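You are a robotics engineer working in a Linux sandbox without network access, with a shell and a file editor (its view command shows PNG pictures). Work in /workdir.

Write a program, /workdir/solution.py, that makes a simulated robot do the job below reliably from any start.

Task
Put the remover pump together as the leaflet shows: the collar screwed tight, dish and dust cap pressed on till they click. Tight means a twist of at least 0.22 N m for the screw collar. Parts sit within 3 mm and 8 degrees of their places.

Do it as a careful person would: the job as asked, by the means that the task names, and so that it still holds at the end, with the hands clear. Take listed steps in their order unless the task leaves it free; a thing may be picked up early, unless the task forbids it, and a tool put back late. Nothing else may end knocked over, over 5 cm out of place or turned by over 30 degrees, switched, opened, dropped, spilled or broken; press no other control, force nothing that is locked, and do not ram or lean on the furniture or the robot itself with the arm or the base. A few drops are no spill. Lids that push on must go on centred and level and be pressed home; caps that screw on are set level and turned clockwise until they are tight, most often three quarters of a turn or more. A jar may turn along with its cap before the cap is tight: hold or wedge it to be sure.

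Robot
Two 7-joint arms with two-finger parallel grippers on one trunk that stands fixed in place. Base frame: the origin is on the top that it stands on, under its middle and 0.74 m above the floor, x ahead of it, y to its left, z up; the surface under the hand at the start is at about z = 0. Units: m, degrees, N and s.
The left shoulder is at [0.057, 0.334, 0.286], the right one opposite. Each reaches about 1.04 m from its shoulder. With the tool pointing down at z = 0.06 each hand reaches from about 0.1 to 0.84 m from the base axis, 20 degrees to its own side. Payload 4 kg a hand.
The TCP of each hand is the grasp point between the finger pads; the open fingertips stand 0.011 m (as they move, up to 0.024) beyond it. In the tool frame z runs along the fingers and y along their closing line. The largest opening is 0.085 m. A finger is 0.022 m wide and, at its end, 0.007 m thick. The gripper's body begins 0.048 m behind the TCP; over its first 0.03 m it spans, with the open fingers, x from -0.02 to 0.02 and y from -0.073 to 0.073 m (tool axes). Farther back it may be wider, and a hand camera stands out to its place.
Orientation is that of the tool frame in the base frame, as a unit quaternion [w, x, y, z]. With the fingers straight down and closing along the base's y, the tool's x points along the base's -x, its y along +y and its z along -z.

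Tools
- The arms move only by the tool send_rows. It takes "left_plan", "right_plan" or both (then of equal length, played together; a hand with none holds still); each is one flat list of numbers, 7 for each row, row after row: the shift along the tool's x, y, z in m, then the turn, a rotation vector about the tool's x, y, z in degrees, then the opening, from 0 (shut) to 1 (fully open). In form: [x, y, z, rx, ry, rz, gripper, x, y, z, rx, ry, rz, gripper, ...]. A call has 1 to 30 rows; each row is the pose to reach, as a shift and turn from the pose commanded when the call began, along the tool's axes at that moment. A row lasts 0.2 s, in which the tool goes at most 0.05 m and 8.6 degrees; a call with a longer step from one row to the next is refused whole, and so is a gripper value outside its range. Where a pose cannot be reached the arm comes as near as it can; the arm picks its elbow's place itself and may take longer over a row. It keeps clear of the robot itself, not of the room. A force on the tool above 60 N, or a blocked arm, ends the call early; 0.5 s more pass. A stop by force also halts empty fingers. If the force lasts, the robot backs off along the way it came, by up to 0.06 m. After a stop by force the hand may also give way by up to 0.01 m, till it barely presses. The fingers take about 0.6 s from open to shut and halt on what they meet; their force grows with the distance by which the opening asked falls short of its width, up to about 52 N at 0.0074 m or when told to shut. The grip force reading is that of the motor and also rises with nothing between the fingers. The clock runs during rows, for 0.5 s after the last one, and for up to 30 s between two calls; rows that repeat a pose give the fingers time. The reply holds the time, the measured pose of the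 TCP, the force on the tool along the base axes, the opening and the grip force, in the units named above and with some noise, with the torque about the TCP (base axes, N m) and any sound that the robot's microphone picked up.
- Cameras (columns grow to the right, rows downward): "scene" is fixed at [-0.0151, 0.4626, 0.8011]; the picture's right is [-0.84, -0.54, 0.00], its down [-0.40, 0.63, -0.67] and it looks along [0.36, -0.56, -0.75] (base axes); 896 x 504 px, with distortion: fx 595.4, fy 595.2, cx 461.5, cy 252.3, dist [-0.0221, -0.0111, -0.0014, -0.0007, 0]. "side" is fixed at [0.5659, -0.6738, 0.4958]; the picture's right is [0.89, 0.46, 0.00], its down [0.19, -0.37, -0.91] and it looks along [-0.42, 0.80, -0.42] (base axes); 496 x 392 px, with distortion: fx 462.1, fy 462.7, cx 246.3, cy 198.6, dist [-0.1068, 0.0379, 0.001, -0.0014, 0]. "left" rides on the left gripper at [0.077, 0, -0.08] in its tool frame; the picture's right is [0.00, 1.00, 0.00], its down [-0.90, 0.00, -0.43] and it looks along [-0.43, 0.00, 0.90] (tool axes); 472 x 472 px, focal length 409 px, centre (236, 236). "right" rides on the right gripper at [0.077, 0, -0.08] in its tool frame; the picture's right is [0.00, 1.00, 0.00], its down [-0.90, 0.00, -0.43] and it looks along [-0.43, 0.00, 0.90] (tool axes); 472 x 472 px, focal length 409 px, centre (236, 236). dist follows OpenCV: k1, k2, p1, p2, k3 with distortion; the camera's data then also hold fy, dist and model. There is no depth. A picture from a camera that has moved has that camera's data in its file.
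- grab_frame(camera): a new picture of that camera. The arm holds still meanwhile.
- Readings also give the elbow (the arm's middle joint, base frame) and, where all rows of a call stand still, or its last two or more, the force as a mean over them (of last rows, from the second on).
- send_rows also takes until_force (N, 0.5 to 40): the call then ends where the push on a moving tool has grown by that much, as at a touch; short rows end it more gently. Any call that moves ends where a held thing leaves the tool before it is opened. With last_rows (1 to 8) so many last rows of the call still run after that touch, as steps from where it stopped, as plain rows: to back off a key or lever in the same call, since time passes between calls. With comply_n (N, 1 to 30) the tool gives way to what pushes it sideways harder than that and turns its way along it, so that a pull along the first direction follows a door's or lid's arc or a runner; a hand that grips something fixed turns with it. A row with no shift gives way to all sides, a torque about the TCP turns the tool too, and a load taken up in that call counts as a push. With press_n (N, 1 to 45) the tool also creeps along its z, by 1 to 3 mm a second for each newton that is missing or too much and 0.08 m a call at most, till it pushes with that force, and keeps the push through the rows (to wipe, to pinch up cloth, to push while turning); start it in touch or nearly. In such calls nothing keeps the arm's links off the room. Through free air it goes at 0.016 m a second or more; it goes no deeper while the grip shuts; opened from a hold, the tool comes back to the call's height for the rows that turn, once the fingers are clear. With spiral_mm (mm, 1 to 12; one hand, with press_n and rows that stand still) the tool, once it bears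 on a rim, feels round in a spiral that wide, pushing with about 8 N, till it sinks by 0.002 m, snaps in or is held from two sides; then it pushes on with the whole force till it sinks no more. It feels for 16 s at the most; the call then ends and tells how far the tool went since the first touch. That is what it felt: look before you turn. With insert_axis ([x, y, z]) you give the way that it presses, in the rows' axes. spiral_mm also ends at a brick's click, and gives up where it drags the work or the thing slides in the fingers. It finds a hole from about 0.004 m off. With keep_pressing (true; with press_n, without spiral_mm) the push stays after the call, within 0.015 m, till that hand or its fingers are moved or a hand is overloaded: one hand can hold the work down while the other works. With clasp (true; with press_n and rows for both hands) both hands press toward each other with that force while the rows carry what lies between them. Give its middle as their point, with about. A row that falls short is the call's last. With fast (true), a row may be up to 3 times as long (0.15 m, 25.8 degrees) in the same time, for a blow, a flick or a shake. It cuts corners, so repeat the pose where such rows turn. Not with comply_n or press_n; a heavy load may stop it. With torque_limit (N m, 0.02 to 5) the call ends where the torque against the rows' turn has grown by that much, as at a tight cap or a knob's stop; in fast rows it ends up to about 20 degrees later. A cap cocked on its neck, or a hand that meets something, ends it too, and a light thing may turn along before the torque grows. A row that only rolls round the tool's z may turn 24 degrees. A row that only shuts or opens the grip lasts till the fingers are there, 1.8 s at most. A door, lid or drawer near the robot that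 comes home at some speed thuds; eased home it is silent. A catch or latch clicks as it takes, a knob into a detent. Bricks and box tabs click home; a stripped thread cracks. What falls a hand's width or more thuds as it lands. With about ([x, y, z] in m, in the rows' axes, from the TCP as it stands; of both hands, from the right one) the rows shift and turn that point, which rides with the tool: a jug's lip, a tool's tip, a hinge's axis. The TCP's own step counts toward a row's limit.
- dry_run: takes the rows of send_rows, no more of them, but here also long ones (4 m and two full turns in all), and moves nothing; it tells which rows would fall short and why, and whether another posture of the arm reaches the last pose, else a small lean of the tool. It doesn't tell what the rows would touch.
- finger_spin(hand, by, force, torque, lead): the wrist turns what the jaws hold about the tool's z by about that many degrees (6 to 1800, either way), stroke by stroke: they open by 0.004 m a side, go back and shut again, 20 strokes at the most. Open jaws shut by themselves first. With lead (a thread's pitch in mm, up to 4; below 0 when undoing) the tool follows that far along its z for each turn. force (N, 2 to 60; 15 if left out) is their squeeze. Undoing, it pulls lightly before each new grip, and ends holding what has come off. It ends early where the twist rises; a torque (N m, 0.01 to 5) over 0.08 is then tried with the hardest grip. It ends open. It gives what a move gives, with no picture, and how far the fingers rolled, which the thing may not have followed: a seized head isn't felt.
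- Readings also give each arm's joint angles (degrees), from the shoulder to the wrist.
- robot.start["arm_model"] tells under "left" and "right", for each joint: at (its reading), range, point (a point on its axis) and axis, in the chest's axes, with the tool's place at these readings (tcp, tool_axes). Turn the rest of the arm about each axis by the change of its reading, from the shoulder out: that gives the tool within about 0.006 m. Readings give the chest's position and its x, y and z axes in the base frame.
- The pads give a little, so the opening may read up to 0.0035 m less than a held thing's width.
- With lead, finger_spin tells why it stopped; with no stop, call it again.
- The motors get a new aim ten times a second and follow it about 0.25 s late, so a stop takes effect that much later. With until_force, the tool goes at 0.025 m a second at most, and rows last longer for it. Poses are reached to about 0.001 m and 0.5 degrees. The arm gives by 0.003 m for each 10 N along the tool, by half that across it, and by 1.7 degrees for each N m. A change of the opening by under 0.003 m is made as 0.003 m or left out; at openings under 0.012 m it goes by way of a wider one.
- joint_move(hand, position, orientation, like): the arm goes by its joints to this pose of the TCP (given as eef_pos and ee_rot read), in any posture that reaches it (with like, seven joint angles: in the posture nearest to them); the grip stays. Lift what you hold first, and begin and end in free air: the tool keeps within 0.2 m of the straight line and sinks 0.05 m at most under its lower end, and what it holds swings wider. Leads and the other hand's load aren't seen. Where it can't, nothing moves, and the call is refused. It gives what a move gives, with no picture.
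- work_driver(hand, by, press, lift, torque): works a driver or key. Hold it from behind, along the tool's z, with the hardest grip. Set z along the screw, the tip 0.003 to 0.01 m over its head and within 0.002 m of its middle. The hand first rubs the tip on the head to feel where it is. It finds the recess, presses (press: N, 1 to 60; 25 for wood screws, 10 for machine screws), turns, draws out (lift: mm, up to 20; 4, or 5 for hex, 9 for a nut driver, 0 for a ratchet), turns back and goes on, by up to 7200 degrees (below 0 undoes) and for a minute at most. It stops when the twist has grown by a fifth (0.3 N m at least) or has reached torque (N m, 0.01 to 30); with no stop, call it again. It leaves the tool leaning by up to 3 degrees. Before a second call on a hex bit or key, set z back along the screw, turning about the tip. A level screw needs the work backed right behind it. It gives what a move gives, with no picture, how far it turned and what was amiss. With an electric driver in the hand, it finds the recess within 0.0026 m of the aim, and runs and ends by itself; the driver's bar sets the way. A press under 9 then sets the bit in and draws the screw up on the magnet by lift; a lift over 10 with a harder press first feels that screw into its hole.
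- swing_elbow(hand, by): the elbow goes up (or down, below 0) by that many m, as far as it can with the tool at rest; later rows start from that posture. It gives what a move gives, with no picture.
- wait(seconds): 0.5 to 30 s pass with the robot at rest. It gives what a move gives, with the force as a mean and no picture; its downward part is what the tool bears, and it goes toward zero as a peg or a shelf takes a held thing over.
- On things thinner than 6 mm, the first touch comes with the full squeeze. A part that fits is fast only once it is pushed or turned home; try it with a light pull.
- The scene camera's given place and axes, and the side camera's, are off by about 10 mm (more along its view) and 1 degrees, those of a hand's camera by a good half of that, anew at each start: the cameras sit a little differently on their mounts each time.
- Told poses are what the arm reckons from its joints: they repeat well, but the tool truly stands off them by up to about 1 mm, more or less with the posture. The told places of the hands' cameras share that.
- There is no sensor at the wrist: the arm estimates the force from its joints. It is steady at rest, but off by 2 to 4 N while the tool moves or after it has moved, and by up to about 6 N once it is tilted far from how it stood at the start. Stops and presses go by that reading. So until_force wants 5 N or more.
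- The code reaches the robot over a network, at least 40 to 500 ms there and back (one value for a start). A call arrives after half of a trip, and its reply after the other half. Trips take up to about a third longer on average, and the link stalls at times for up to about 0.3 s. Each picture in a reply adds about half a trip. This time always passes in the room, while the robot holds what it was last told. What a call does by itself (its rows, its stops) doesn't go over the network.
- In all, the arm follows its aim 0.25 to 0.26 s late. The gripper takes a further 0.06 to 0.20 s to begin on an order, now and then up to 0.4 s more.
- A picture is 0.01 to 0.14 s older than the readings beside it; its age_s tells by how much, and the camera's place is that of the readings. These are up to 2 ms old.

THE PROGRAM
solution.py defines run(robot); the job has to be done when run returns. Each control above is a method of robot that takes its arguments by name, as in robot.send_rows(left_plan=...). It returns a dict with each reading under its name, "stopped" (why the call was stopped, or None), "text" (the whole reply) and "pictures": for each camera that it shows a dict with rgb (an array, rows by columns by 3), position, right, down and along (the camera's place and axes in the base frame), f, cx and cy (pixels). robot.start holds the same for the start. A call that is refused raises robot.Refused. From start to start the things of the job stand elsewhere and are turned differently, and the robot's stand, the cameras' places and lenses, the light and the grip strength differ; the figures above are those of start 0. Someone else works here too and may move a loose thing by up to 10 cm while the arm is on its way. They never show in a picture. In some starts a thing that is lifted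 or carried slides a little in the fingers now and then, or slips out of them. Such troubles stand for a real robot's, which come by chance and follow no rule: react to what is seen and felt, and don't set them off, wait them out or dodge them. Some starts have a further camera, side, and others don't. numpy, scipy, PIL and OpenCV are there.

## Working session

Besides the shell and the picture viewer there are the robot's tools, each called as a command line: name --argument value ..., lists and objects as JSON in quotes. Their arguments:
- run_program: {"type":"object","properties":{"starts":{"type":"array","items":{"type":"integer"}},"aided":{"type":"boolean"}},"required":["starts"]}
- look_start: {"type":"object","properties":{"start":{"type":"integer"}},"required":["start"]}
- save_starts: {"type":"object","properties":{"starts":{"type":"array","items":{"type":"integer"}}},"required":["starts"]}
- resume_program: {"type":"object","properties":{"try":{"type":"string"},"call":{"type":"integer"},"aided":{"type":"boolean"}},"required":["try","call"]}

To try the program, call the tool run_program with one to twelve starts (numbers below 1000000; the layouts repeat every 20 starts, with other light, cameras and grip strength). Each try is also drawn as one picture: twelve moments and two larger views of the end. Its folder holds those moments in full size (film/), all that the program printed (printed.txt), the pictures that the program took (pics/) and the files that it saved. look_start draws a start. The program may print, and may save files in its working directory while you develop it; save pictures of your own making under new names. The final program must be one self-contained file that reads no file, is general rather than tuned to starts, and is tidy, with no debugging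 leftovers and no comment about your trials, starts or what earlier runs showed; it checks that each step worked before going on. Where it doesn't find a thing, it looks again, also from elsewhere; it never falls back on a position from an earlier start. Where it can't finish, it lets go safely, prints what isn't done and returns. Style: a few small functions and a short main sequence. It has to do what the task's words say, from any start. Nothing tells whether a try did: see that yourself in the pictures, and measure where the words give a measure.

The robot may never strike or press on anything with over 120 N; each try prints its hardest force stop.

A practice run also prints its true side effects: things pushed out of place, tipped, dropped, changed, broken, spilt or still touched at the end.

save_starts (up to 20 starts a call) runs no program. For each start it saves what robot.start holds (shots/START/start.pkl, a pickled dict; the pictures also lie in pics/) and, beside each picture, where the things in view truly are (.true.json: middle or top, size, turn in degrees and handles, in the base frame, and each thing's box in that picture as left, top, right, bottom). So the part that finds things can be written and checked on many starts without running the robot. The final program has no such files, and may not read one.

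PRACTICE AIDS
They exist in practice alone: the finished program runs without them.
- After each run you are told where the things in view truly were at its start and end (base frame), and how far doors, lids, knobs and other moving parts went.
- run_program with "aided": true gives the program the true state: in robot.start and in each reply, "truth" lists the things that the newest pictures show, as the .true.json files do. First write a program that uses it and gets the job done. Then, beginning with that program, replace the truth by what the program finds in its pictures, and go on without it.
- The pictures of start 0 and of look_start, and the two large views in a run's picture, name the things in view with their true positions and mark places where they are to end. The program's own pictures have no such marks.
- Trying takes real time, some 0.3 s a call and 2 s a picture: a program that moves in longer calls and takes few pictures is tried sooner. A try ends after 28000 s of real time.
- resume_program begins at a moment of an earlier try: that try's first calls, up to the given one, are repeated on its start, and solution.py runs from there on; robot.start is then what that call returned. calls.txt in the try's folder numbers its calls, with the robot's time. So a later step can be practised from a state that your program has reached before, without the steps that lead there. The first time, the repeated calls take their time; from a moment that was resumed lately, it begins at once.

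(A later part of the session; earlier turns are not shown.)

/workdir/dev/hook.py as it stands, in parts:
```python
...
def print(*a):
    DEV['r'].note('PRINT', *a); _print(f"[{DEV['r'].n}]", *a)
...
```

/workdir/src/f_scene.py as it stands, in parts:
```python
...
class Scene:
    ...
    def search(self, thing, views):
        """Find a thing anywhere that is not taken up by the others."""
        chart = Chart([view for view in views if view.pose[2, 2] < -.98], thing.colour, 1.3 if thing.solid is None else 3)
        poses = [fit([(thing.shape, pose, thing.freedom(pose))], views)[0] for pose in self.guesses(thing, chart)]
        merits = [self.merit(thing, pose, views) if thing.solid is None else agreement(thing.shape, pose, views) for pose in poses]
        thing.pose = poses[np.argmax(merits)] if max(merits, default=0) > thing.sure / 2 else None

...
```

```bash
cd /workdir && cat src/g_steps.py src/z_main.py; cat dev/build.sh dev/spy.py dev/hook.py dev/tr.sh
```

```text
# ---------------------------------------------------------------- taking a part

def grasps(part, hand, grips):
    """The ways in which a hand could take a part where it is now."""
    axis = part.pose[:3, 2]
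    pose = frame(part.pose[:3, 3]) @ turn(Z * np.degrees(np.arctan2(axis[1], axis[0]))) @ turn(Y * angle(axis, Z))
    ends = [pose, pose @ frame(Z * part.shape.height) @ turn(Y * 180)] if part.shape in (SEAL, SPRING) else [pose]
    for grip, lean, shy, sign in itertools.product(grips, (0, -12, 12, -24, 24), (0, 2.5), (1, -1)):
        pads = frame(np.array([0, grip.offset, grip.height]) * MM) @ turn(Y * (180 + sign * grip.pitch + lean))
        held = inverse(pads @ frame(Z * ((grip.depth - shy) * MM - fingertip(grip.width * MM))))
        opening = grip.width * MM + part.slack
        if (sign > 0 or grip.pitch == 90) and gaps(inverse(held), opening, part.shape.skin).min() > .6 * MM:
            for end, roll in itertools.product(ends, range(0, 360, 15)):
                cost = abs(lean) / 10 + shy + (6 if grip.pitch else 0)
                yield Option(cost, hand, end @ turn(Z * roll) @ inverse(held), opening, grip, held)


def take(scene, part, option, back):
    """Come in along the tool, correcting the grasp by two looks, and close the fingers on the part."""
    hand, hover, views = option.hand, option.tool @ frame(-Z * back), []
    hand.opening, grasp = option.opening, inverse(part.pose) @ option.tool
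    scene.travel(hand, hover)
    try:
        for distance in (.045, 0):
            views, before = views + [hand.look()], part.pose
            if not scene.measure(part, views[-1:]):
                raise Mishap("it is not where it was")
            if len(views) > 1 and np.linalg.norm(middle(part.shape, part.pose) - middle(part.shape, before)) < 5 * MM:
                part.pose = fit([(part.shape, part.pose, part.freedom(part.pose))], views)[0]
            goal = part.pose @ grasp @ frame(-Z * distance)
            hand.move(goal, stride=5 * MM, until_force=9)
            if np.linalg.norm(hand.pose[:3, 3] - goal[:3, 3]) > 3 * MM:
                raise Mishap("something is in the way")
        hand.set_jaws(option.grip.width * MM - part.squeeze)
        if abs(hand.width - option.grip.width * MM) > 2.5 * MM:
            hand.set_jaws(option.opening)
            part.pose = None
            raise Mishap("the fingers missed it")
    except Mishap:
        hand.move(hover)
        raise
    held = inverse(hand.pose) @ part.pose @ grasp @ option.held
    held[1, 3] = option.held[1, 3]
    hand.load, hand.grip, part.handled = part, option.grip, True
    hand.held = frame(held[:3, 3]) @ swing(held[:3, 2], held[:3, 2] * (1, 0, 1)) @ frame(axes=held[:3, :3])


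def pick(scene, part):
    """Take a part off the table with the hand that suits it best."""
    def clears_floor(option):
        tips = carry(option.tool, np.vstack([gripper_points(width)[:1728:5] for width in (option.opening, option.grip.width * MM)]))
        return (tips[:, 2] - scene.floor(tips)).min() > 0
    options = [option._replace(cost=option.cost + (angle(option.tool[:3, 2], -Z) / 25) ** 2 + .5 * (hand is not scene.hand))
               for hand in scene.hands for option in grasps(part, hand, part.grips)
               if option.tool[2, 2] < -.78 and hand.strain(option.tool) < 20 and clears_floor(option)]
    take(scene, part, scene.best(options, scene.obstacles(part), .13), .13)


def put_down(scene):
    """Lay the held part on a free spot of the board."""
    hand, obstacles = scene.hand, scene.obstacles()
    spots = carry(scene.board.pose, block((-50, -200, 30), (50, 200, 30), 25))
    options = [Option(.3 / room, hand, downward(spot, yaw), hand.width + .02)
               for spot, room in zip(spots, cKDTree(obstacles).query(spots)[0] + MM) for yaw in range(0, 360, 45)]
    tool = scene.best(options, obstacles, .13).tool
    scene.travel(hand, frame(Z * .11) @ tool)
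    hand.feel(tool)
    hand.load.pose = None
    hand.load = None
    hand.set_jaws(hand.width + .015)
    hand.go(frame(Z * .11) @ tool)


def hand_over(scene, part):
    """Hold the part out with its top towards the other hand, which takes it from there."""
    giver, taker = scene.hands[::scene.hand.side]
    pitch, options = angle(giver.held[:3, 2], -Z), []
    for x, z, bearing, share in itertools.product((.3, .37), (.2, .28), range(60, 121, 15), (.45, .55)):
        towards = turn(Z * taker.side * bearing) @ turn(Y * pitch * share)
        for roll in (0, 180):
            tool = frame([x, 0, z]) @ towards @ turn(Z * roll) @ frame(axes=giver.held[:3, :3].T)
            if tool[1, 2] * taker.side > 0 and tool[2, 2] < .3:
                far = frame([x, 0, z]) @ towards @ turn(Y * 180) @ frame(-Z * .06)
                strain = min(taker.strain(far @ turn(Z * yaw)) for yaw in (0, 180))
                options.append(Option(strain + 8 * z, giver, tool, giver.width))
    scene.travel(giver, scene.best(options, scene.obstacles(), 0).tool)
    part.pose = giver.pose @ giver.held
    obstacles = np.vstack([scene.obstacles(), carry(giver.pose, gripper_points(giver.width))])
    try:
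        take(scene, part, scene.best(list(grasps(part, taker, part.grips[:1])), obstacles, .09), .09)
    except Mishap:
        scene.travel(taker, taker.rest)
        put_down(scene)
        raise
    giver.load = None
    giver.set_jaws(giver.width + .02)
    giver.go(giver.aim @ frame(-Z * .07))
    scene.use(taker)


def fetch(scene, part):
    """Get the part into a hand that holds it from its top."""
    if scene.hand.load is not part:
        if part.pose is None:
            raise Mishap("it is not to be seen")
        pick(scene, part)
    if scene.hand.grip.pitch:
        hand_over(scene, part)


# ---------------------------------------------------------------- putting it on the bottle

def sight(scene, part, guesses, freedom, views):
    """Measure the bottle and a part on or over it in the same pictures. Gives the part's pose, or None if it is not there."""
    bottle, stack = scene.bottle, scene.stack(but=part)
    found = [fit([(stack, bottle.pose, play(3, .3, 0)), (part.shape, guess, freedom)], views, CLOSE_UP) for guess in guesses]
    proofs = [evidence((part.shape, pose), (stack, base), views) - .03 * (k > 0) for k, (base, pose) in enumerate(found)]
    bottle.pose, pose = found[np.argmax(proofs)]
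    if agreement(stack, bottle.pose, views, [(part.shape, pose)]) < bottle.sure:
        bottle.pose = None
        raise Mishap("the bottle is not where it was")
    if part.colour is glinting:
        return pose if matches(part.shape, pose, views, [(stack, bottle.pose)], glinting).mean() > .1 else None
    return pose if max(proofs) > 0 else None


def over_bottle(scene, height):
    """The tool pose that holds the load upright at a height on the bottle's axis."""
    hand = scene.hand
    return upright(hand.aim @ hand.held, carry(scene.bottle.pose, Z * height)) @ inverse(hand.held)


def line_up(scene, part):
    """Carry the held part to just above the bottle and centre it there by sight."""
    hand, entry, centre = scene.hand, scene.bottle.shape.height + 8 * MM, scene.bottle.pose[:3, 3]
    options = [Option(0, hand, frame(centre) @ turn(Z * yaw) @ frame(-centre) @ over_bottle(scene, entry), hand.width)
               for yaw in range(0, 360, 15)]
    scene.travel(hand, scene.best(options, scene.obstacles(scene.bottle), 0).tool)
    slides = [frame(Z * (.018 + down)) @ turn(Y * tilt) @ frame(-Z * .018) for down in (0, .005) for tilt in (0, -10, 10)]
    for look in range(4):
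        guesses = [hand.pose @ slide @ hand.held for slide in slides[:1 if look else None]]
        pose = sight(scene, part, guesses, play(1.5, 1.5, 3), [hand.look()])
        if pose is None:
            put_down(scene)
            raise Mishap("it has shifted in the fingers")
        hand.held = inverse(hand.pose) @ pose
        goal = over_bottle(scene, entry)
        miss = np.linalg.norm((goal - hand.pose)[:2, 3]) / MM + angle(pose[:3, 2], Z) / 2
        hand.go(goal)
        if miss < 1.5:
            break


def lower(scene, part):
    """Lower the held part till it lands. Where it meets an edge instead, feel for the way in close by."""
    hand, above, goal = scene.hand, scene.hand.aim, over_bottle(scene, part.lands - 6 * MM)
    for k, aside in enumerate([np.zeros(3), *circle(.9 * MM, 0, 1)[[0, 3, 6, 1, 4, 7, 2, 5]]]):
        if k:
            hand.go(frame([*(goal[:2, 3] + aside[:2]), hand.pose[2, 3] + 4 * MM], goal[:3, :3]))
        touched = hand.feel(frame(aside) @ goal)
        if not touched and part.shape is not SPRING:
            scene.parts[scene.parts.index(part) - 1].checked = False
            break
        if (hand.pose @ hand.held - scene.bottle.pose)[2, 3] < part.lands + 2.5 * MM:
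            return
    hand.go(above)
    raise Mishap("it did not land on its seat")


def set_on(scene, part):
    """Put the held part on, press it if it clicks on, and let go."""
    hand = scene.hand
    hand.snapped = False
    with contextlib.suppress(Slip):
        lower(scene, part)
    if hand.load and part.push and not hand.snapped:
        hand.press(part.push)
        hand.ease()
    hand.load, part.height, part.fast = None, part.lands, hand.snapped and part.push > 0
    hand.set_jaws(hand.width + part.slack)


def tips_over_bottle(scene, height, opening, yaw=None):
    """The pose of the upright tool with its fingertips at a height on the bottle's axis."""
    yaw = scene.hand.posture(scene.hand.aim)[1] if yaw is None else yaw
    return downward(carry(scene.bottle.pose, Z * (height + fingertip(opening))), yaw)


def locate_on_bottle(scene, part, heights, views):
    """Note how high the part sits. One that is askew or gone counts as loose again."""
    part.pose = sight(scene, part, [scene.bottle.pose @ frame(Z * height) for height in heights], play(1, 2, 3), views)
    part.height = None
    if part.pose is not None:
        place = carry(inverse(scene.bottle.pose), part.pose[:3, 3])
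        if np.hypot(*place[:2]) < 2.5 * MM and angle(part.pose[:3, 2], Z) < 6 and place[2] < part.lands + 2.5 * MM:
            part.height = place[2]
    scene.bottle.shape = scene.stack()
    if part.height is None:
        raise Mishap("it does not sit on the bottle")


def go_over_bottle(scene):
    options = [Option(0, hand, tips_over_bottle(scene, .15, FULL_WIDTH, yaw), FULL_WIDTH)
               for hand in scene.hands for yaw in range(0, 360, 30)]
    option = scene.best(options, scene.obstacles(), 0)
    scene.travel(option.hand, option.tool)


def inspect(scene, part):
    """Look at the part on the bottle from the side and from above."""
    hand, views = scene.hand, []
    above = tips_over_bottle(scene, max(scene.stack().height, part.lands + part.shape.height) + .02, hand.opening)
    hand.go(frame(Z * (above - hand.aim)[2, 3]) @ hand.aim)
    hand.opening = max(hand.opening, .05)
    for goal in (above, above @ frame(-X * .06)):
        hand.go(goal)
        views.append(hand.look())
    locate_on_bottle(scene, part, sorted({part.height, part.seat}), views)
    part.checked = True


def push_home(scene, part):
    """Press on the part's rim with both fingertips, harder till it clicks."""
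    hand, top = scene.hand, part.height + part.shape.height
    hand.opening, hand.snapped = 2 * part.shape.radius - 9 * MM, False
    hand.go(tips_over_bottle(scene, top + .02, hand.opening))
    hand.feel(tips_over_bottle(scene, top - 5 * MM, hand.opening))
    for force in (25, 45):
        if not hand.snapped:
            hand.press(force)
    if part.pushes and not hand.snapped:
        hand.send([frame(-Z * 3 * MM) @ hand.aim] * 3)
    hand.ease()
    hand.move(frame(Z * .01) @ hand.aim)
    part.pushes += 1
    part.fast |= hand.snapped or not part.push or part.pushes > 2


def screw_tight(scene, part):
    """Turn the collar down stroke by stroke, then tighten it while a hard push keeps the bottle from turning."""
    hand, pitch = scene.hand, 3 * MM
    hand.opening = .062
    for _ in range(10):
        _, yaw, wound = hand.posture(hand.aim)
        hand.go(tips_over_bottle(scene, part.height + .0218, .041))
        hand.roll(wound - 125, 20)
        locate_on_bottle(scene, part, [part.height], [hand.look()])
        hand.go(tips_over_bottle(scene, part.height + .0218, .041))
        hand.set_jaws(.03)
        left = (part.height - part.seat) / pitch * 360
        if left > 140:
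            hand.press(20)
            hand.roll(min(left - 70, 250), 15, press_n=20)
            part.height -= min(left - 70, 250) / 360 * pitch
        else:
            part.fast = tighten(hand)
        hand.ease()
        hand.set_jaws(.062)
        if part.fast:
            return


def tighten(hand):
    """Turn on in short steps till the twist has been high twice running."""
    hand.press(44)
    idle, high = hand.reading("moment")[2], 0
    for _ in range(8):
        hand.roll(30, 5, press_n=44, torque_limit=.45)
        tripped = "torque" in str(hand.readings["stopped"])
        high = high + 1 if tripped or hand.reading("moment")[2] - idle > .32 else 0
        if high == 2:
            return True
        if tripped:
            hand.press(44)
    return False


# ---------------------------------------------------------------- the job

def pump_parts():
    """The parts in the leaflet's order."""
    return [
        Part("seal", SEAL, dark, (0, 18), [Grip(0, 5.5, 10, 5, 13.2)], lands=80, seat=78, squeeze=3, slack=8, finish=push_home),
        Part("barrel", BARREL, plain, (72, 80, 92), [Grip(0, 84, 20), Grip(90, 60, 20, 8)], lands=7, seat=7),
        Part("spring", SPRING, glinting, (0, 90), [Grip(0, 23, 13.3), Grip(90, 4, 13.3)], lands=83.5, seat=56, sure=.12),
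        Part("plunger", PLUNGER, blue, (0, 97), [Grip(0, 25, 8), Grip(90, 4.6, 14.2, 4.5)], lands=84, seat=84),
        Part("collar", COLLAR, pink, (0, 18, 90, 180), [Grip(0, 13, 47), Grip(90, 5, 47, 8), Grip(180, 7, 47)],
             lands=75.5, seat=66.5, squeeze=8, finish=screw_tight),
        Part("dish", DISH, plain, (0, 22, 180), [Grip(0, 10, 39), Grip(180, 4, 39)],
             lands=109.5, seat=107.5, squeeze=8, push=24, finish=push_home),
        Part("cap", CAP, plain, (0, 16, 90, 180), [Grip(0, 27, 48), Grip(90, 6, 48, 8), Grip(180, 10, 48)],
             lands=89, seat=87, squeeze=8, push=24, finish=push_home),
    ]


def recover(scene):
    """Find out afresh how things stand. A hand with a load only looks for the bottle."""
    hand, bottle = scene.hand, scene.bottle
    if hand is None or hand.load is None:
        scene.survey()
    elif bottle.pose is None:
        scene.search(bottle, scene.overhead(hand, [(.3, .15), (.33, .03), (.3, -.09)]))
    if bottle.pose is None:
        raise Mishap("the bottle is not to be seen")


def advance(scene, part):
    """Take the next step with a part, and look at what came of it."""
    if scene.hand.load not in (None, part):
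        put_down(scene)
    if part.height is None:
        fetch(scene, part)
        line_up(scene, part)
        set_on(scene, part)
    elif part.checked:
        part.checked = False
        part.finish(scene, part)
    else:
        go_over_bottle(scene)
    inspect(scene, part)


def assemble(scene):
    """Work on the first part that is not home, till all are or one has taken too many tries."""
    unsure = True
    while (part := next((part for part in scene.parts if not part.is_home()), None)) and part.tries < 15:
        part.tries += 1
        try:
            if unsure:
                recover(scene)
            unsure = False
            advance(scene, part)
        except Mishap as mishap:
            print(f"Trouble with the {part.name}: {mishap}")
            unsure = True


def run(robot):
    scene = Scene(robot, pump_parts())
    for hand in scene.hands:
        hand.unfold()
    assemble(scene)
    with contextlib.suppress(Mishap):
        if scene.hand.load:
            put_down(scene)
    with contextlib.suppress(Mishap):
        scene.use(None)
    left = [part.name for part in scene.parts if not part.is_home()]
    print("Not done: " + ", ".join(left) if left else "The pump is assembled.")
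#!/bin/bash
cd /workdir
if [ "$1" = final ]; then cat src/[a-z]_*.py > solution.py; else cat src/[a-z]_*.py dev/spy.py dev/hook.py $1 > solution.py; fi
python3 -c "compile(open('solution.py').read(),'s','exec')" && wc -l solution.py


# ---- development only
import pickle, sys, time, builtins
np.set_printoptions(precision=2,suppress=True,linewidth=200)
class Spy:
    def __init__(s,robot):
        s.r=robot; s.start=robot.start; s.Refused=robot.Refused; s.log=[]; s.last=robot.start; s.f=open('trace.txt','w'); s.n=0
        s.truth=robot.start.get('truth'); s.tag=''
    def T(s,n):
        for t in s.truth:
            if n in t['name'] and 'leaflet' not in t['name']: return t
    def note(s,*a):
        builtins.print('##',*a,file=s.f); s.f.flush()
    def __getattr__(s,name):
        def f(**kw):
            o=getattr(s.r,name)(**kw); s.n+=1
            if 'truth' in o: s.truth=o['truth']
            if name=='grab_frame':
                o['state']={k:v for k,v in s.last.items() if k!='pictures'}; o['name']=f'{s.n}{s.tag}'; s.log.append(o)
                s.f.write(f'{s.n} picture {kw["camera"]} {s.tag}\n')
            elif 'time' in o:
                s.last=o; h=kw.get('hand') or ('left' if 'left_plan' in kw else 'right')
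                std=('time','left_','right_','chest','left joints','right joints')
                extra=[l for l in o['text'].split('\n') if not l.startswith(std)]
                opt={k:v for k,v in kw.items() if not k.endswith('_plan') and k not in('hand','position','orientation','like')}
                s.f.write(f"{s.n} {h[0]} t={o['time']} p={np.round(np.array(o[h+'_eef_pos'])*1e3,1).tolist()} F={o[h+'_force']} M={o[h+'_moment']} w={o[h+'_grip_width']*1e3:.1f}/{o[h+'_grip_force']} {opt or ''} {extra or ''} q={[int(x) for x in o[h+'_joint angles']]}\n".replace(', ',' '))
            else: s.f.write(f"{s.n} {name} {o['text']}\n")
            s.f.flush(); return o
        return f
    def save(s): pickle.dump(s.log,open('log.pkl','wb'))


# ---- development only
import os, traceback
_run, _fit, _agreement, _sight, _best = run, fit, agreement, sight, Scene.best
DEV = {}
def _names(sh):
    for n, s in dict(board=BOARD, leaflet=LEAFLET, seal=SEAL, barrel=BARREL, spring=SPRING, plunger=PLUNGER, collar=COLLAR, dish=DISH, cap=CAP).items():
        if s is sh: return n
    return 'bottle'
def _err(sh, p):
    n = _names(sh); r = DEV['r']
    t = r.truth and n not in ('board', 'leaflet') and r.T(n)
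    if not t: return ''
    c = middle(BOTTLE if n == 'bottle' else sh, p)
    return f" err={np.round((c - t['centre']) * 1e3, 1).tolist()} true_tilt={t['tilt']}"
def _draw(views, things, tag):
    ims = []
    for v in views[-2:]:
        im = cv2.resize(v.rgb[..., ::-1], None, fx=1.5, fy=1.5, interpolation=cv2.INTER_CUBIC)
        for k, (sh, pose) in enumerate(things):
            for p in v.outline(sh, pose, things[:k] + things[k + 1:])[1]:
                cv2.circle(im, tuple(int(x) for x in ((p + .5) * 1.5 - .5) * 16), 12, (0, 0, 255) if k == 0 else (0, 255, 255), -1, cv2.LINE_AA, 4)
        cv2.putText(im, f'{v.n} {tag}', (3, 18), 0, .6, (255, 0, 255), 2); ims.append(im)
    cv2.imwrite(f'o{views[-1].n:03d}_{tag}.jpg', np.hstack(ims))
def fit(things, views, *a, **k):
    out = _fit(things, views, *a, **k); who = sys._getframe(1).f_code.co_name
    if who in ('measure', 'take'):
        _report(who, things, out, views)
    elif sys._getframe(2).f_code.co_name == 'sight' or who == 'sight': DEV['pending'].append((things, out))
    return out
def sight(scene, part, guesses, freedom, views):
    DEV['pending'] = []; pose = None
    try:
        pose = _sight(scene, part, guesses, freedom, views); return pose
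    finally:
        ev = [evidence((part.shape, o[1]), (t[0][0], o[0]), views) for t, o in DEV['pending']]
        k = int(np.argmax([e - .03 * (i > 0) for i, e in enumerate(ev)])); t, o = DEV['pending'][k]
        _report('sight', t, o, views, 'k=%d ev=%s' % (k, np.round(ev, 2)))
def _report(who, things, out, views, extra=''):
    if True:
        placed = [(t[0], p) for t, p in zip(things, out)]
        for i, (sh, p) in enumerate(placed):
            DEV['r'].note(who, _names(sh), np.round(p[:3, 3] * 1e3, 1).tolist(), 'tilt %.1f' % angle(p[:3, 2], Z), 'moved', np.round((p - things[i][1])[:3, 3] * 1e3, 1).tolist(), 'agr %.2f' % _agreement(sh, p, views, placed[:i] + placed[i + 1:]), _err(sh, p), extra if i else '')
        if len(views) <= 2:
            _draw(views, placed, _names(placed[-1][0]))
            DEV['fits'].append(dict(who=who, views=[v.n for v in views], mount=views[-1].mount.copy(), things=[(_names(t[0]), getattr(t[0], 'sections', None), t[1], t[2], p) for t, p in zip(things, out)]))
_look = Hand.look
def look(self):
    v = _look(self); v.rgb = DEV['r'].log[-1]['pictures'][self.name]['rgb']; v.n = DEV['r'].n; return v
Hand.look = look
_search = Scene.search
def search(self, thing, views):
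    t = time.process_time(); _search(self, thing, views)
    DEV['r'].note('search', thing.name, '%.1fs' % (time.process_time() - t), *(('NOT FOUND',) if thing.pose is None else (np.round(thing.pose[:3, 3] * 1e3, 1).tolist(), 'tilt %.0f' % angle(thing.pose[:3, 2], Z), 'agr %.2f' % _agreement(thing.shape, thing.pose, views), _err(thing.shape, thing.pose))))
Scene.search = search
def best(self, options, obstacles, back):
    t = time.process_time(); o = _best(self, options, obstacles, back); h = o.hand
    DEV['r'].note('best', sys._getframe(1).f_code.co_name, len(options), h.name, 'cost %.1f strain %.1f' % (o.cost, h.strain(o.tool)), 'span %.2f' % np.linalg.norm(h.wrist(o.tool)), np.round(np.hstack(h.posture(o.tool))).tolist(), 'gaps', np.round(np.minimum(gaps(o.tool, o.opening, obstacles), .099) * 1e3).astype(int).tolist(), o.grip and o.grip.pitch, '%.1fs' % (time.process_time() - t))
    return o
Scene.best = best
_print = print
def print(*a):
    DEV['r'].note('PRINT', *a); _print(f"[{DEV['r'].n}]", *a)
_init = Scene.__init__
def init(self, *a):
    _init(self, *a); DEV['scene'] = self
Scene.__init__ = init
def run(robot):
    DEV['r'] = r = Spy(robot); DEV['fits'] = []
    try: _run(r)
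    except Exception: _print(traceback.format_exc()[-900:])
    finally:
        r.save(); pickle.dump(dict(fits=DEV['fits'], mounts={h.name: h.mount for h in DEV['scene'].hands}), open('fits.pkl', 'wb'))
#!/bin/bash
# tr.sh DIR from to : compact trace
awk -v a=$2 -v b=$3 '{ if ($1 ~ /^[0-9]+$/) n=$1; if (n>=a && n<=b) print }' /workdir/runs/$1/trace.txt | grep -v " picture \|every row is in reach" | sed -e 's/ q=\[.*//' -e 's/; the commanded pose.*//' -e "s/the force on the tool changed by as much as was asked/FORCE/" -e 's/ t=[0-9.]*//' -e 's/true_tilt/tt/' -e "s/'until_force'/uf/" | cut -c1-${4:-210}
```

```bash
cd /workdir && cat runs/025_start57/printed.txt | cut -c1-200; dev/tr.sh 025_start57 470 482 260| grep -v "sight bottle" | sed 's/ M=\[[^]]*\]//'; echo ......; dev/tr.sh 025_start57 608 650 260| grep -v "sight bottle\|measure" | sed 's/ M=\[[^]]*\]//'
```

```text
[138] Trouble with the spring: it did not land on its seat
[172] Trouble with the plunger: it is not where it was
[210] Trouble with the plunger: it is not where it was
[248] Trouble with the plunger: it is not where it was
[286] Trouble with the plunger: it is not where it was
[324] Trouble with the plunger: it is not where it was
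[362] Trouble with the plunger: it is not where it was
[405] Trouble with the plunger: it is not where it was
[443] Trouble with the plunger: it is not where it was
[479] Trouble with the plunger: the arm was stopped on its way
[615] Trouble with the dish: the arm was stopped on its way
[647] Trouble with the dish: the arm was stopped on its way
[932] Not done: cap
## best hand_over 240 right cost 0.0 strain 0.5 span 0.34 [35.0, -20.0, 0.0, -210.0, -98.0] gaps [7, 25, 40, 47, 4, 17, 29, 37, 40, 71, 82] 0 0.3s
471 r p=[320.6 -86.1 364.5] F=[2.3 -2.4 -0.9] w=19.5/0.1  
## measure plunger [362.4, -9.8, 263.1] tilt 39.0 moved [-1.6, 0.2, -0.2] agr 0.32  err=[-0.4, 0.4, -0.4] tt=38 
473 r p=[336.7 -59.2 331.6] F=[0.8 -0.4 0.7] w=19.5/0.1 {uf: 9} 
## measure plunger [362.6, -10.0, 263.1] tilt 38.5 moved [0.3, -0.2, -0.0] agr 0.33  err=[-0.1, 0.2, -0.4] tt=38 
## take plunger [362.5, -9.8, 263.0] tilt 38.6 moved [-0.1, 0.2, -0.1] agr 0.37  err=[-0.2, 0.4, -0.5] tt=38 
475 r p=[349.3 -34.4 297.5] F=[1.2 -1.1 1.0] w=19.5/0.1 {uf: 9} 
476 r p=[349.9 -34.0 297.1] F=[0.3 -0.4 0.1] w=8.0/37.5  
477 l p=[370.0 0.3 280.4] F=[-0.7 -0.7 -0.5] w=33.9/0.1  
478 l p=[396.8 45.9 325.7] F=[-0.9 -0.7 1.0] w=33.9/0.0  
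479 l p=[301.4 611.8 338.8] F=[0.4 0.2 0.8] w=33.9/0.1  ['left hand out of reach approached as far as the arm can: row 16 (row 16: joint 1 at its end (1 is at the shoulder); short by 0.009 m and 1.0 degrees)']
## PRINT Trouble with the plunger: the arm was stopped on its way
480 l p=[270.4 319.4 264.9] F=[-0.2 1.8 0.1] w=33.9/0.1  
481 l p=[270.2 319.6 264.6] F=[-0.1 1.9 0.1] w=85.1/0.1  
......
608 r p=[382.9 -79.5 224.9] F=[4.3 1.2 -1.1] w=49.6/0.1 {uf: 9} 
## take dish [369.6, -15.0, 198.2] tilt 69.9 moved [-0.1, 0.2, 0.1] agr 0.47  err=[-0.2, -0.0, 0.8] tt=110 
610 r p=[374.2 -40.2 207.7] F=[4.3 -0.6 -0.6] w=49.6/0.0 {uf: 9} 
611 r p=[374.3 -40.4 208.2] F=[3.7 0.2 0.3] w=38.7/44.2  
612 l p=[370.5 -0.4 199.9] F=[-2.6 0.0 0.6] w=58.4/0.0  
613 l p=[370.0 69.3 205.4] F=[-1.6 -1.3 0.4] w=58.4/0.1  
614 l p=[311.7 528.3 317.7] F=[0.3 -0.1 -0.2] w=58.4/0.1  
615 l p=[302.9 599.2 335.0] F=[0.1 -0.7 1.5] w=58.4/0.0  ['left hand out of reach approached as far as the arm can: row 4 (row 4: joint 1 at its end (1 is at the shoulder); short by 0.022 m and 5.0 degrees)']
## PRINT Trouble with the dish: the arm was stopped on its way
616 l p=[369.1 338.7 265.1] F=[0.1 1.8 0.7] w=58.4/0.1  
617 l p=[369.0 339.1 265.2] F=[-0.2 2.0 0.8] w=85.1/0.2  
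619 l p=[399.6 209.1 264.9] F=[1.5 -0.6 1.0] w=85.1/0.1  
621 l p=[359.2 79.6 264.8] F=[-0.3 -0.5 0.9] w=85.1/0.0  
623 l p=[300.6 619.2 339.3] F=[-0.9 -0.7 -0.3] w=85.1/0.0  
624 r p=[370.4 -340.0 265.9] F=[1.4 1.6 -1.4] w=38.7/44.0  
626 r p=[400.1 -210.2 264.1] F=[1.6 -1.7 -1.2] w=38.7/44.3  
628 r p=[360.1 -80.4 264.8] F=[1.9 -0.6 -1.7] w=38.7/43.9  
630 dry_run right hand would fall short: row 1, 2 (row 1: joint 1 at its end (1 is at the shoulder); short by 0.042 m and 11.0 degrees; another posture of the arm reaches the last pose)
631 dry_run right hand would fall short: row 2, 3 (row 2: joint 1 at its end (1 is at the shoulder); short by 0.038 m and 13.0 degrees; another posture of the arm reaches the last pose)
632 dry_run right hand would fall short: row 2, 3 (row 2: joint 1 at its end (1 is at the shoulder); short by 0.039 m and 17.0 degrees; another posture of the arm reaches the last pose)
633 dry_run right hand would fall short: row 3, 4 (row 3: joint 1 at its end (1 is at the shoulder); short by 0.016 m and 10.0 degrees; another posture of the arm reaches the last pose)
634 dry_run right hand would fall short: row 3, 4 (row 3: joint 1 at its end (1 is at the shoulder); short by 0.023 m and 16.0 degrees; another posture of the arm reaches the last pose)
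## best line_up 24 right cost 0.0 strain 0.9 span 0.42 [6.0, 10.0, 0.0, -210.0, -110.0] gaps [99, 99, 99, 99, 86, 98, 99, 99, 99, 99, 99] None 0.0s
636 r p=[268.2 -34.7 161.9] F=[0.5 -0.7 -1.3] w=38.7/44.5  
## sight dish [264.9, -32.9, 133.3] tilt 1.4 moved [0.1, -0.1, -1.1] agr 0.44  err=[-0.2, 0.2, -1.2] tt=178 k=0 ev=[ 0.24  0.04  0.14  0.22  0.08 -0.01]
638 r p=[268.8 -35.1 163.1] F=[2.2 -0.3 -2.4] w=38.7/44.1  
## sight dish [264.7, -32.7, 134.2] tilt 0.2 moved [-0.3, 0.1, -0.4] agr 0.43  err=[-0.3, 0.3, -1.3] tt=179 k=0 ev=[0.22]
640 r p=[268.8 -35.3 163.1] F=[2.2 -0.2 -2.4] w=38.7/43.9  
641 r p=[269.5 -35.0 149.5] F=[0.7 0.1 1.0] w=38.7/43.8 {uf: 5} ["stopped in row 8 (right hand): FORCE
642 r p=[268.5 -33.6 148.3] F=[3.3 -3.6 23.4] w=38.7/44.3 {'press_n': 24} 
643 r p=[268.5 -33.5 148.7] F=[3.0 -1.7 5.7] w=38.7/44.6  
644 r p=[268.1 -33.9 149.1] F=[3.3 -1.6 1.3] w=38.7/43.5  
645 r p=[268.5 -34.1 148.0] F=[0.7 -2.0 0.7] w=50.9/0.1  
646 r p=[267.9 -33.6 174.9] F=[1.6 0.2 -3.7] w=50.9/0.1  
647 r p=[266.0 -33.6 174.8] F=[1.0 -0.5 -1.0] w=50.9/0.1  ['right hand out of reach approached as far as the arm can: row 2 (row 2: joint 1 at its end (1 is at the shoulder); short by 0.002 m and 6.0 degrees)']
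## PRINT Trouble with the dish: the arm was stopped on its way
648 r p=[302.5 -618.8 337.8] F=[0.5 -1.5 -2.9] w=50.9/0.0  
649 l p=[310.0 420.6 264.4] F=[0.1 0.2 -0.2] w=85.1/0.1  
```

```bash
cd /workdir && grep -E "^(47[6-9]|61[3-5]|64[5-7]) " runs/025_start57/trace.txt | cut -c1-600
```

```text
476 r t=997.2 p=[349.9 -34.0 297.1] F=[0.3 -0.4 0.1] M=[-0.12 0.02 0.05] w=8.0/37.5   q=[69 -6 33 127 -30 26 -40]
477 l t=999.0 p=[370.0 0.3 280.4] F=[-0.7 -0.7 -0.5] M=[0.35 -0.31 -0.16] w=33.9/0.1   q=[-141 -30 -142 97 -59 92 -43]
478 l t=1000.2 p=[396.8 45.9 325.7] F=[-0.9 -0.7 1.0] M=[0.45 -0.29 -0.13] w=33.9/0.0   q=[-146 -29 -139 90 -56 102 -45]
479 l t=1004.6 p=[301.4 611.8 338.8] F=[0.4 0.2 0.8] M=[0.07 -0.1 0.05] w=33.9/0.1  ['left hand out of reach approached as far as the arm can: row 16 (row 16: joint 1 at its end (1 is at the shoulder); short by 0.009 m and 1.0 degrees)'] q=[-175 -30 -88 89 -30 91 105]
613 l t=1253.5 p=[370.0 69.3 205.4] F=[-1.6 -1.3 0.4] M=[0.16 -0.25 -0.07] w=58.4/0.1   q=[-168 -57 -146 130 -80 112 7]
614 l t=1258.5 p=[311.7 528.3 317.7] F=[0.3 -0.1 -0.2] M=[-0.16 -0.05 -0.23] w=58.4/0.1   q=[-175 -24 -100 94 -27 95 79]
615 l t=1260.2 p=[302.9 599.2 335.0] F=[0.1 -0.7 1.5] M=[0.02 -0.15 -0.13] w=58.4/0.0  ['left hand out of reach approached as far as the arm can: row 4 (row 4: joint 1 at its end (1 is at the shoulder); short by 0.022 m and 5.0 degrees)'] q=[-175 -29 -91 90 -29 92 100]
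645 r t=1304.5 p=[268.5 -34.1 148.0] F=[0.7 -2.0 0.7] M=[0.41 0.13 0.13] w=50.9/0.1   q=[174 -40 109 115 30 52 -110]
646 r t=1305.5 p=[267.9 -33.6 174.9] F=[1.6 0.2 -3.7] M=[0.13 0.34 0.09] w=50.9/0.1   q=[172 -38 105 113 27 56 -108]
647 r t=1307.0 p=[266.0 -33.6 174.8] F=[1.0 -0.5 -1.0] M=[0.28 0.09 0.16] w=50.9/0.1  ['right hand out of reach approached as far as the arm can: row 2 (row 2: joint 1 at its end (1 is at the shoulder); short by 0.002 m and 6.0 degrees)'] q=[175 -45 94 114 43 65 -128]
```

```bash
cd /workdir && grep -n "dish" runs/025_start57/trace.txt | cut -c1-170 | head -50; ls runs/025_start57 | head -100 | tr '\n' ' '
```

```text
38:## search dish 2.0s [164.9, -296.1, 0.0] tilt 0 agr 0.56  err=[-0.1, -0.1, -0.5] true_tilt=0
265:## measure dish [164.9, -296.0, 0.0] tilt 0.0 moved [-0.0, 0.1, 0.0] agr 0.66  err=[-0.1, 0.0, -0.5] true_tilt=0 
319:## measure dish [164.8, -296.2, 0.0] tilt 0.0 moved [-0.1, -0.3, 0.0] agr 0.22  err=[-0.2, -0.2, -0.5] true_tilt=0 
321:## search dish 1.3s [310.5, 178.7, 25.0] tilt 180 agr 0.26  err=[145.5, 474.7, 9.5] true_tilt=0
374:## measure dish [309.8, 178.6, 25.0] tilt 180.0 moved [-0.7, -0.1, 0.0] agr 0.23  err=[144.8, 474.6, 9.5] true_tilt=0 
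376:## search dish 1.3s [164.9, -296.2, 0.0] tilt 0 agr 0.61  err=[-0.1, -0.2, -0.5] true_tilt=0
429:## measure dish [164.8, -296.3, 0.0] tilt 0.0 moved [-0.1, -0.1, -0.0] agr 0.58  err=[-0.2, -0.3, -0.5] true_tilt=0 
483:## measure dish [164.8, -296.4, 0.0] tilt 0.0 moved [-0.0, -0.1, 0.0] agr 0.68  err=[-0.2, -0.4, -0.5] true_tilt=0 
537:## measure dish [164.8, -296.8, 0.0] tilt 0.0 moved [0.0, -0.5, -0.0] agr 0.21  err=[-0.2, -0.8, -0.5] true_tilt=0 
539:## search dish 1.3s [280.3, 147.4, 16.3] tilt 21 agr 0.28  err=[117.9, 442.6, 15.3] true_tilt=0
595:## measure dish [278.4, 146.7, 16.4] tilt 18.4 moved [-2.0, -0.7, 0.1] agr 0.28  err=[115.6, 441.9, 15.5] true_tilt=0 
597:## search dish 1.4s [165.5, -296.8, 15.0] tilt 180 agr 0.54  err=[0.5, -0.8, -0.5] true_tilt=0
650:## measure dish [165.7, -297.0, 15.0] tilt 180.0 moved [0.1, -0.2, -0.0] agr 0.50  err=[0.7, -1.0, -0.5] true_tilt=0 
702:## measure dish [165.2, -297.0, 15.0] tilt 180.0 moved [-0.5, -0.0, 0.0] agr 0.59  err=[0.2, -1.0, -0.5] true_tilt=0 
836:## measure dish [164.8, -296.2, 15.0] tilt 180.0 moved [-0.4, 0.8, -0.0] agr 0.60  err=[-0.2, -0.2, -0.5] true_tilt=0 
839:## measure dish [166.4, -295.6, 15.0] tilt 180.0 moved [1.6, 0.6, 0.0] agr 0.47  err=[1.4, 0.4, -0.5] true_tilt=0 
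840:## take dish [166.3, -295.8, 15.0] tilt 180.0 moved [-0.1, -0.2, 0.0] agr 0.63  err=[1.3, 0.2, -0.5] true_tilt=0 
851:## measure dish [369.3, -14.1, 197.9] tilt 69.8 moved [-1.6, 0.2, 0.7] agr 0.41  err=[-0.6, 0.9, 0.5] true_tilt=110 
854:## measure dish [369.7, -15.2, 198.1] tilt 69.7 moved [0.4, -1.1, 0.2] agr 0.45  err=[-0.1, -0.2, 0.7] true_tilt=110 
855:## take dish [369.6, -15.0, 198.2] tilt 69.9 moved [-0.1, 0.2, 0.1] agr 0.47  err=[-0.2, -0.0, 0.8] true_tilt=110 
862:## PRINT Trouble with the dish: the arm was stopped on its way
891:## sight dish [264.9, -32.9, 133.3] tilt 1.4 moved [0.1, -0.1, -1.1] agr 0.44  err=[-0.2, 0.2, -1.2] true_tilt=178 k=0 ev=[ 0.24  0.04  0.14  0.22  0.08 -0.01]
895:## sight dish [264.7, -32.7, 134.2] tilt 0.2 moved [-0.3, 0.1, -0.4] agr 0.43  err=[-0.3, 0.3, -1.3] true_tilt=179 k=0 ev=[0.22]
904:## PRINT Trouble with the dish: the arm was stopped on its way
933:## sight dish [265.0, -32.3, 119.3] tilt 1.3 moved [0.5, -0.1, 1.8] agr 0.35  err=[-0.1, -0.1, -2.2] true_tilt=180 k=0 ev=[0.28 0.28]
947:## sight dish [266.0, -31.4, 119.3] tilt 2.3 moved [1.8, 0.4, 1.8] agr 0.35  err=[-0.9, -1.1, -2.2] true_tilt=180 k=0 ev=[0.28 0.28]
963:## sight dish [267.4, -30.3, 118.8] tilt 2.7 moved [2.2, 0.8, 1.2] agr 0.37  err=[-0.5, -1.0, -2.7] true_tilt=180 k=0 ev=[0.29 0.29]
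979:## sight dish [268.1, -29.3, 119.2] tilt 1.3 moved [1.9, 0.5, 1.6] agr 0.35  err=[-0.8, -1.1, -2.3] true_tilt=180 k=0 ev=[0.28 0.29]
calls.txt film.png fits.pkl o032_seal.jpg o034_seal.jpg o039_seal.jpg o047_seal.jpg o060_seal.jpg o063_barrel.jpg o065_barrel.jpg o072_barrel.jpg o074_barrel.jpg o082_barrel.jpg o091_barrel.jpg o094_spring.jpg o096_spring.jpg o103_spring.jpg o105_spring.jpg o113_spring.jpg o115_spring.jpg o117_spring.jpg o119_spring.jpg o141_spring.jpg o143_spring.jpg o151_spring.jpg o154_plunger.jpg o156_plunger.jpg o163_plunger.jpg o192_plunger.jpg o194_plunger.jpg o201_plunger.jpg o230_plunger.jpg o232_plunger.jpg o239_plunger.jpg o268_plunger.jpg o270_plunger.jpg o277_plunger.jpg o306_plunger.jpg o308_plunger.jpg o315_plunger.jpg o344_plunger.jpg o346_plunger.jpg o353_plunger.jpg o385_plunger.jpg o387_plunger.jpg o395_plunger.jpg o424_plunger.jpg o426_plunger.jpg o434_plunger.jpg o462_plunger.jpg o464_plunger.jpg o472_plunger.jpg o474_plunger.jpg o496_plunger.jpg o504_plunger.jpg o508_collar.jpg o510_collar.jpg o515_collar.jpg o517_collar.jpg o525_collar.jpg o528_collar.jpg o538_collar.jpg o548_collar.jpg o558_collar.jpg o568_collar.jpg o583_collar.jpg o597_dish.jpg o599_dish.jpg o607_dish.jpg o609_dish.jpg o637_dish.jpg o639_dish.jpg o669_dish.jpg o681_dish.jpg o695_dish.jpg o709_dish.jpg o714_cap.jpg o716_cap.jpg o721_cap.jpg o733_cap.jpg o746_cap.jpg o760_cap.jpg o771_cap.jpg o785_cap.jpg o800_cap.jpg o814_cap.jpg o828_cap.jpg o842_cap.jpg o856_cap.jpg o871_cap.jpg o886_cap.jpg o901_cap.jpg o916_cap.jpg o931_cap.jpg printed.txt solution.py trace.txt 
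```

```bash
cd /workdir && cat runs/025_start56/printed.txt | cut -c1-200 | head -5; dev/tr.sh 025_start56 165 215 200 | sed 's/ M=\[[^]]*\]//' | head -70
```

```text
[189] Trouble with the collar: the bottle is not where it was
[206] Trouble with the collar: the bottle is not to be seen
[220] Trouble with the collar: the bottle is not to be seen
[234] Trouble with the collar: the bottle is not to be seen
[248] Trouble with the collar: the bottle is not to be seen
165 r p=[335.8 47.3 127.2] F=[-1.7 0.5 4.3] w=41.2/46.8  
166 r p=[335.5 46.3 126.2] F=[-1.0 0.2 1.5] w=62.0/0.1  
167 r p=[335.6 44.7 127.2] F=[-0.8 -0.4 1.7] w=62.0/0.1  
168 r p=[335.7 45.0 127.5] F=[0.4 -0.5 0.1] w=62.0/0.0  
## sight bottle [335.5, 47.1, 10.6] tilt 0.0 moved [0.2, 1.4, -0.0] agr 0.32  err=[-0.5, 1.1, 0.1] tt=0 
## sight collar [334.9, 47.3, 84.0] tilt 0.9 moved [-0.4, 1.6, 0.1] agr 0.61  err=[-0.9, 1.6, 0.4] tt=0 k=0 ev=[0.56]
170 r p=[335.3 47.6 127.7] F=[0.4 0.3 0.6] w=62.0/0.2  
171 r p=[335.5 47.5 127.8] F=[0.4 0.0 0.7] w=41.6/48.6  
172 r p=[335.7 47.5 127.4] F=[1.0 -1.4 19.7] w=41.6/49.0 {'press_n': 20} 
173 r p=[335.6 48.5 125.0] F=[-0.7 0.0 18.6] w=41.6/49.0 {'press_n': 20} 
174 r p=[335.9 48.4 125.1] F=[-1.0 1.3 9.8] w=41.6/49.1  
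175 r p=[335.8 48.5 125.2] F=[0.0 1.0 4.2] w=41.6/48.7  
176 r p=[335.5 47.7 123.2] F=[-0.3 0.7 0.6] w=62.4/0.1  
177 r p=[335.9 46.3 124.0] F=[-0.1 1.0 0.0] w=62.4/0.1  
178 r p=[335.5 46.2 124.5] F=[-2.3 -0.3 0.4] w=62.4/0.1  
## sight bottle [335.2, 48.3, 10.6] tilt 0.0 moved [-0.3, 1.2, -0.0] agr 0.31  err=[-0.8, 1.3, 0.1] tt=0 
## sight collar [334.8, 48.4, 81.6] tilt 0.8 moved [-0.7, 1.3, -0.3] agr 0.63  err=[-1.1, 1.7, 0.0] tt=0 k=0 ev=[0.55]
180 r p=[334.8 48.3 124.7] F=[-1.8 -0.6 0.0] w=62.4/0.1  
181 r p=[335.4 48.1 125.1] F=[-1.6 -0.6 -0.1] w=42.0/48.7  
182 r p=[335.6 48.3 124.8] F=[-2.6 -2.4 20.9] w=42.0/49.0 {'press_n': 20} 
183 r p=[335.8 49.4 122.5] F=[-1.7 -1.5 17.4] w=42.0/49.1 {'press_n': 20} 
184 r p=[335.8 49.3 122.6] F=[-0.6 0.1 8.1] w=42.0/48.2  
185 r p=[335.9 49.4 122.7] F=[-0.7 0.0 4.6] w=42.0/48.6  
186 r p=[335.8 49.1 122.7] F=[-1.0 -0.6 -0.9] w=61.6/0.3  
187 r p=[334.8 47.7 121.0] F=[-1.3 0.3 -0.6] w=61.6/0.2  
188 r p=[334.7 47.3 120.7] F=[-0.5 -1.0 0.3] w=61.6/0.1  
## sight bottle [335.3, 48.9, 10.6] tilt 0.0 moved [0.1, 0.6, -0.0] agr 0.29  err=[-0.7, 0.9, 0.1] tt=0 
## sight collar [334.9, 49.0, 79.6] tilt 1.0 moved [-0.3, 0.6, 0.0] agr 0.60  err=[-1.0, 1.2, -0.0] tt=0 k=0 ev=[0.58]
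## PRINT Trouble with the collar: the bottle is not where it was
190 r p=[306.0 -453.1 297.0] F=[0.3 0.6 1.0] w=61.6/0.1  
191 r p=[297.8 -620.7 339.8] F=[-0.6 0.3 0.8] w=61.6/0.1  
192 l p=[269.7 320.2 264.4] F=[-0.5 -0.1 0.6] w=50.4/0.0  
193 l p=[269.6 319.9 264.8] F=[0.0 0.2 0.8] w=85.2/0.0  
195 l p=[298.7 189.4 265.3] F=[1.6 -0.9 0.0] w=85.2/0.0  
197 l p=[257.4 59.8 265.0] F=[-0.4 -0.1 -0.8] w=85.2/0.0  
199 l p=[300.9 620.0 339.9] F=[-0.4 -0.2 -1.0] w=85.2/0.0  
200 r p=[268.9 -319.9 264.8] F=[0.1 -1.6 -0.4] w=61.6/0.0  
201 r p=[269.1 -320.2 264.8] F=[0.0 -1.6 -0.4] w=85.2/0.1  
203 r p=[299.3 -190.2 264.6] F=[-1.6 -1.2 -1.8] w=85.2/0.1  
205 r p=[259.8 -59.5 264.7] F=[-1.7 -2.8 -1.7] w=85.2/0.2  
## measure board [294.3, 43.5, -0.0] tilt 0.0 moved [-0.3, 0.7, -0.0] agr 0.81  
## measure leaflet [460.5, 100.3, -0.0] tilt 0.0 moved [0.2, 1.3, -0.0] agr 0.80  
## measure cap [297.3, -175.9, 9.9] tilt 0.0 moved [-0.9, 1.3, 0.1] agr 0.66  err=[0.3, 1.1, -0.1] tt=0 
## measure dish [255.6, -47.4, 10.1] tilt 0.0 moved [-0.8, 0.9, 0.0] agr 0.77  err=[-0.4, 1.6, -0.4] tt=0 
## search bottle 1.5s NOT FOUND
## PRINT Trouble with the collar: the bottle is not to be seen
207 r p=[298.9 -620.4 338.8] F=[-1.0 0.4 -0.4] w=85.2/0.1  
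208 l p=[371.2 338.9 265.8] F=[0.9 0.3 1.2] w=85.2/0.0  
210 l p=[399.8 210.9 265.5] F=[0.6 -1.7 0.6] w=85.2/0.0  
212 l p=[359.1 80.1 265.1] F=[0.3 0.2 -0.1] w=85.2/0.1  
214 l p=[299.2 619.5 338.5] F=[-1.1 -0.3 -0.5] w=85.2/0.0  
215 r p=[370.3 -339.6 264.0] F=[-0.1 -2.6 -2.2] w=85.2/0.0  
```

```bash
cd /workdir && cat > dev/st.py <<'EOF'
import sys,re,glob,numpy as np
# st.py PATTERN : first look of every line_up, and q1 ranges
for d in sorted(sum([glob.glob('/workdir/runs/'+p+'*') for p in sys.argv[1:]],[])):
    try: L=open(d+'/trace.txt').read().split('\n')
    except: continue
    out=[];flag=False;b=None
    for l in L:
        if l.startswith('## best line_up'): flag=True
        elif flag and l.startswith('## sight bottle'): b=re.search(r'agr (\S+)',l).group(1)
        elif flag and l.startswith('## sight'):
            m=re.match(r'## sight (\w+) .*tilt (\S+) moved \[(.*?)\] agr (\S+) +(?:err=\[(.*?)\] true_tilt=(\d+))? k=(\d)',l)
            mv=np.linalg.norm(eval(m.group(3))); e=np.linalg.norm(eval(m.group(5))) if m.group(5) else -1
            out.append(f"{m.group(1)[:3]} b{b[1:]} a{m.group(4)[1:]} m{mv:.0f} t{float(m.group(2)):.0f}/{m.group(6)} e{e:.0f}"+(f" K{m.group(7)}" if m.group(7)!='0' else '')); flag=False
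    print(d.split('/')[-1],' | '.join(out))
EOF
python3 dev/st.py 024 025; python3 - <<'EOF'
import re,glob
for d in ['025_start57','025_start46','025_start3','025_start49','024_start22']:
    L=open('/workdir/runs/'+d+'/trace.txt').read().split('\n')
    for h in 'lr':
        s=[];last=None
        for l in L:
            m=re.match(r'(\d+) '+h+r' t=.*q=\[(.*)\]',l)
            if m:
                q=[int(x) for x in m.group(2).split()]
                if last is None or abs(q[0]-last)>25: s.append(f'{q[0]}/{q[1]}'); last=q[0]
        print(d,h,' '.join(s[:45]))
EOF
```

```text
025_start57 l -2/17 -50/9 -17/-1 11/21 37/19 -20/9 14/40 58/29 89/25 62/18 35/28 -13/10 24/-3 -18/9 11/12 -17/10 20/6 -16/9 12/12 -19/9 7/-1 -28/9 -1/12 -30/9 -4/-3 -30/9 -3/12 -31/9 8/7 -30/9 25/13 59/32 -26/8 0/-3 -30/9 49/30 -13/33 46/40 -83/66 -47/42 -100/46 -133/-26 -175/-30 -113/-10 -76/-43
025_start57 r -28/20 -54/9 -20/-1 11/21 37/19 63/37 10/15 -47/8 -78/-35 -142/-23 -75/-46 -46/-4 -78/-49 -126/-25 -75/-46 -39/13 60/39 -22/35 57/34 -10/5 70/36 -15/29 65/33 6/6 33/-2 79/37 -9/26 75/32 30/19 97/37 139/-46 75/-47 105/-61 75/-47 111/-57 75/-47 103/-37 71/-36 123/-68 175/-36 84/-60 119/-48 70/-34
025_start46 l -26/32 -55/9 -22/-1 12/21 38/19 -20/9 8/16 76/16 107/-44 70/-27
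025_start46 r -4/16 -51/9 -18/0 11/21 37/19 63/37 17/46 -22/36 -98/20 -2/58 -36/46 -103/34
025_start3 l 122/-28 -49/9 -15/-1 14/20 -17/9 10/-4 -28/9 9/-3 -29/9 3/11 36/21 6/30 92/52 49/24 92/62 59/25 91/56 51/25 91/59
025_start3 r 27/12 -52/9 -18/-1 12/21 38/19 10/24 -44/9 40/37 -42/8 -4/-3 43/35 -39/8
025_start49 l 29/28 -51/9 -17/-1 11/21 37/19 -20/9 15/-9 58/25 -19/9 53/34 20/22 57/40 -27/9
025_start49 r 114/-27 -51/9 -18/-1 11/21 37/19 9/31 -43/9 44/38 17/26 -21/46 25/27 -7/34 -100/46
024_start22 l 25/1 -51/9 -17/-1 11/21 37/19 -20/9 10/18 48/28 14/25 91/51 48/29 92/61 59/30 92/62 60/30 93/67 63/31 92/64
024_start22 r 1/16 -49/8 -16/-1 10/21 37/19 -16/31 -96/18Traceback (most recent call last):
  File "/workdir/dev/st.py", line 12, in <module>
    mv=np.linalg.norm(eval(m.group(3))); e=np.linalg.norm(eval(m.group(5))) if m.group(5) else -1
                           ^^^^^^^
AttributeError: 'NoneType' object has no attribute 'group'
```

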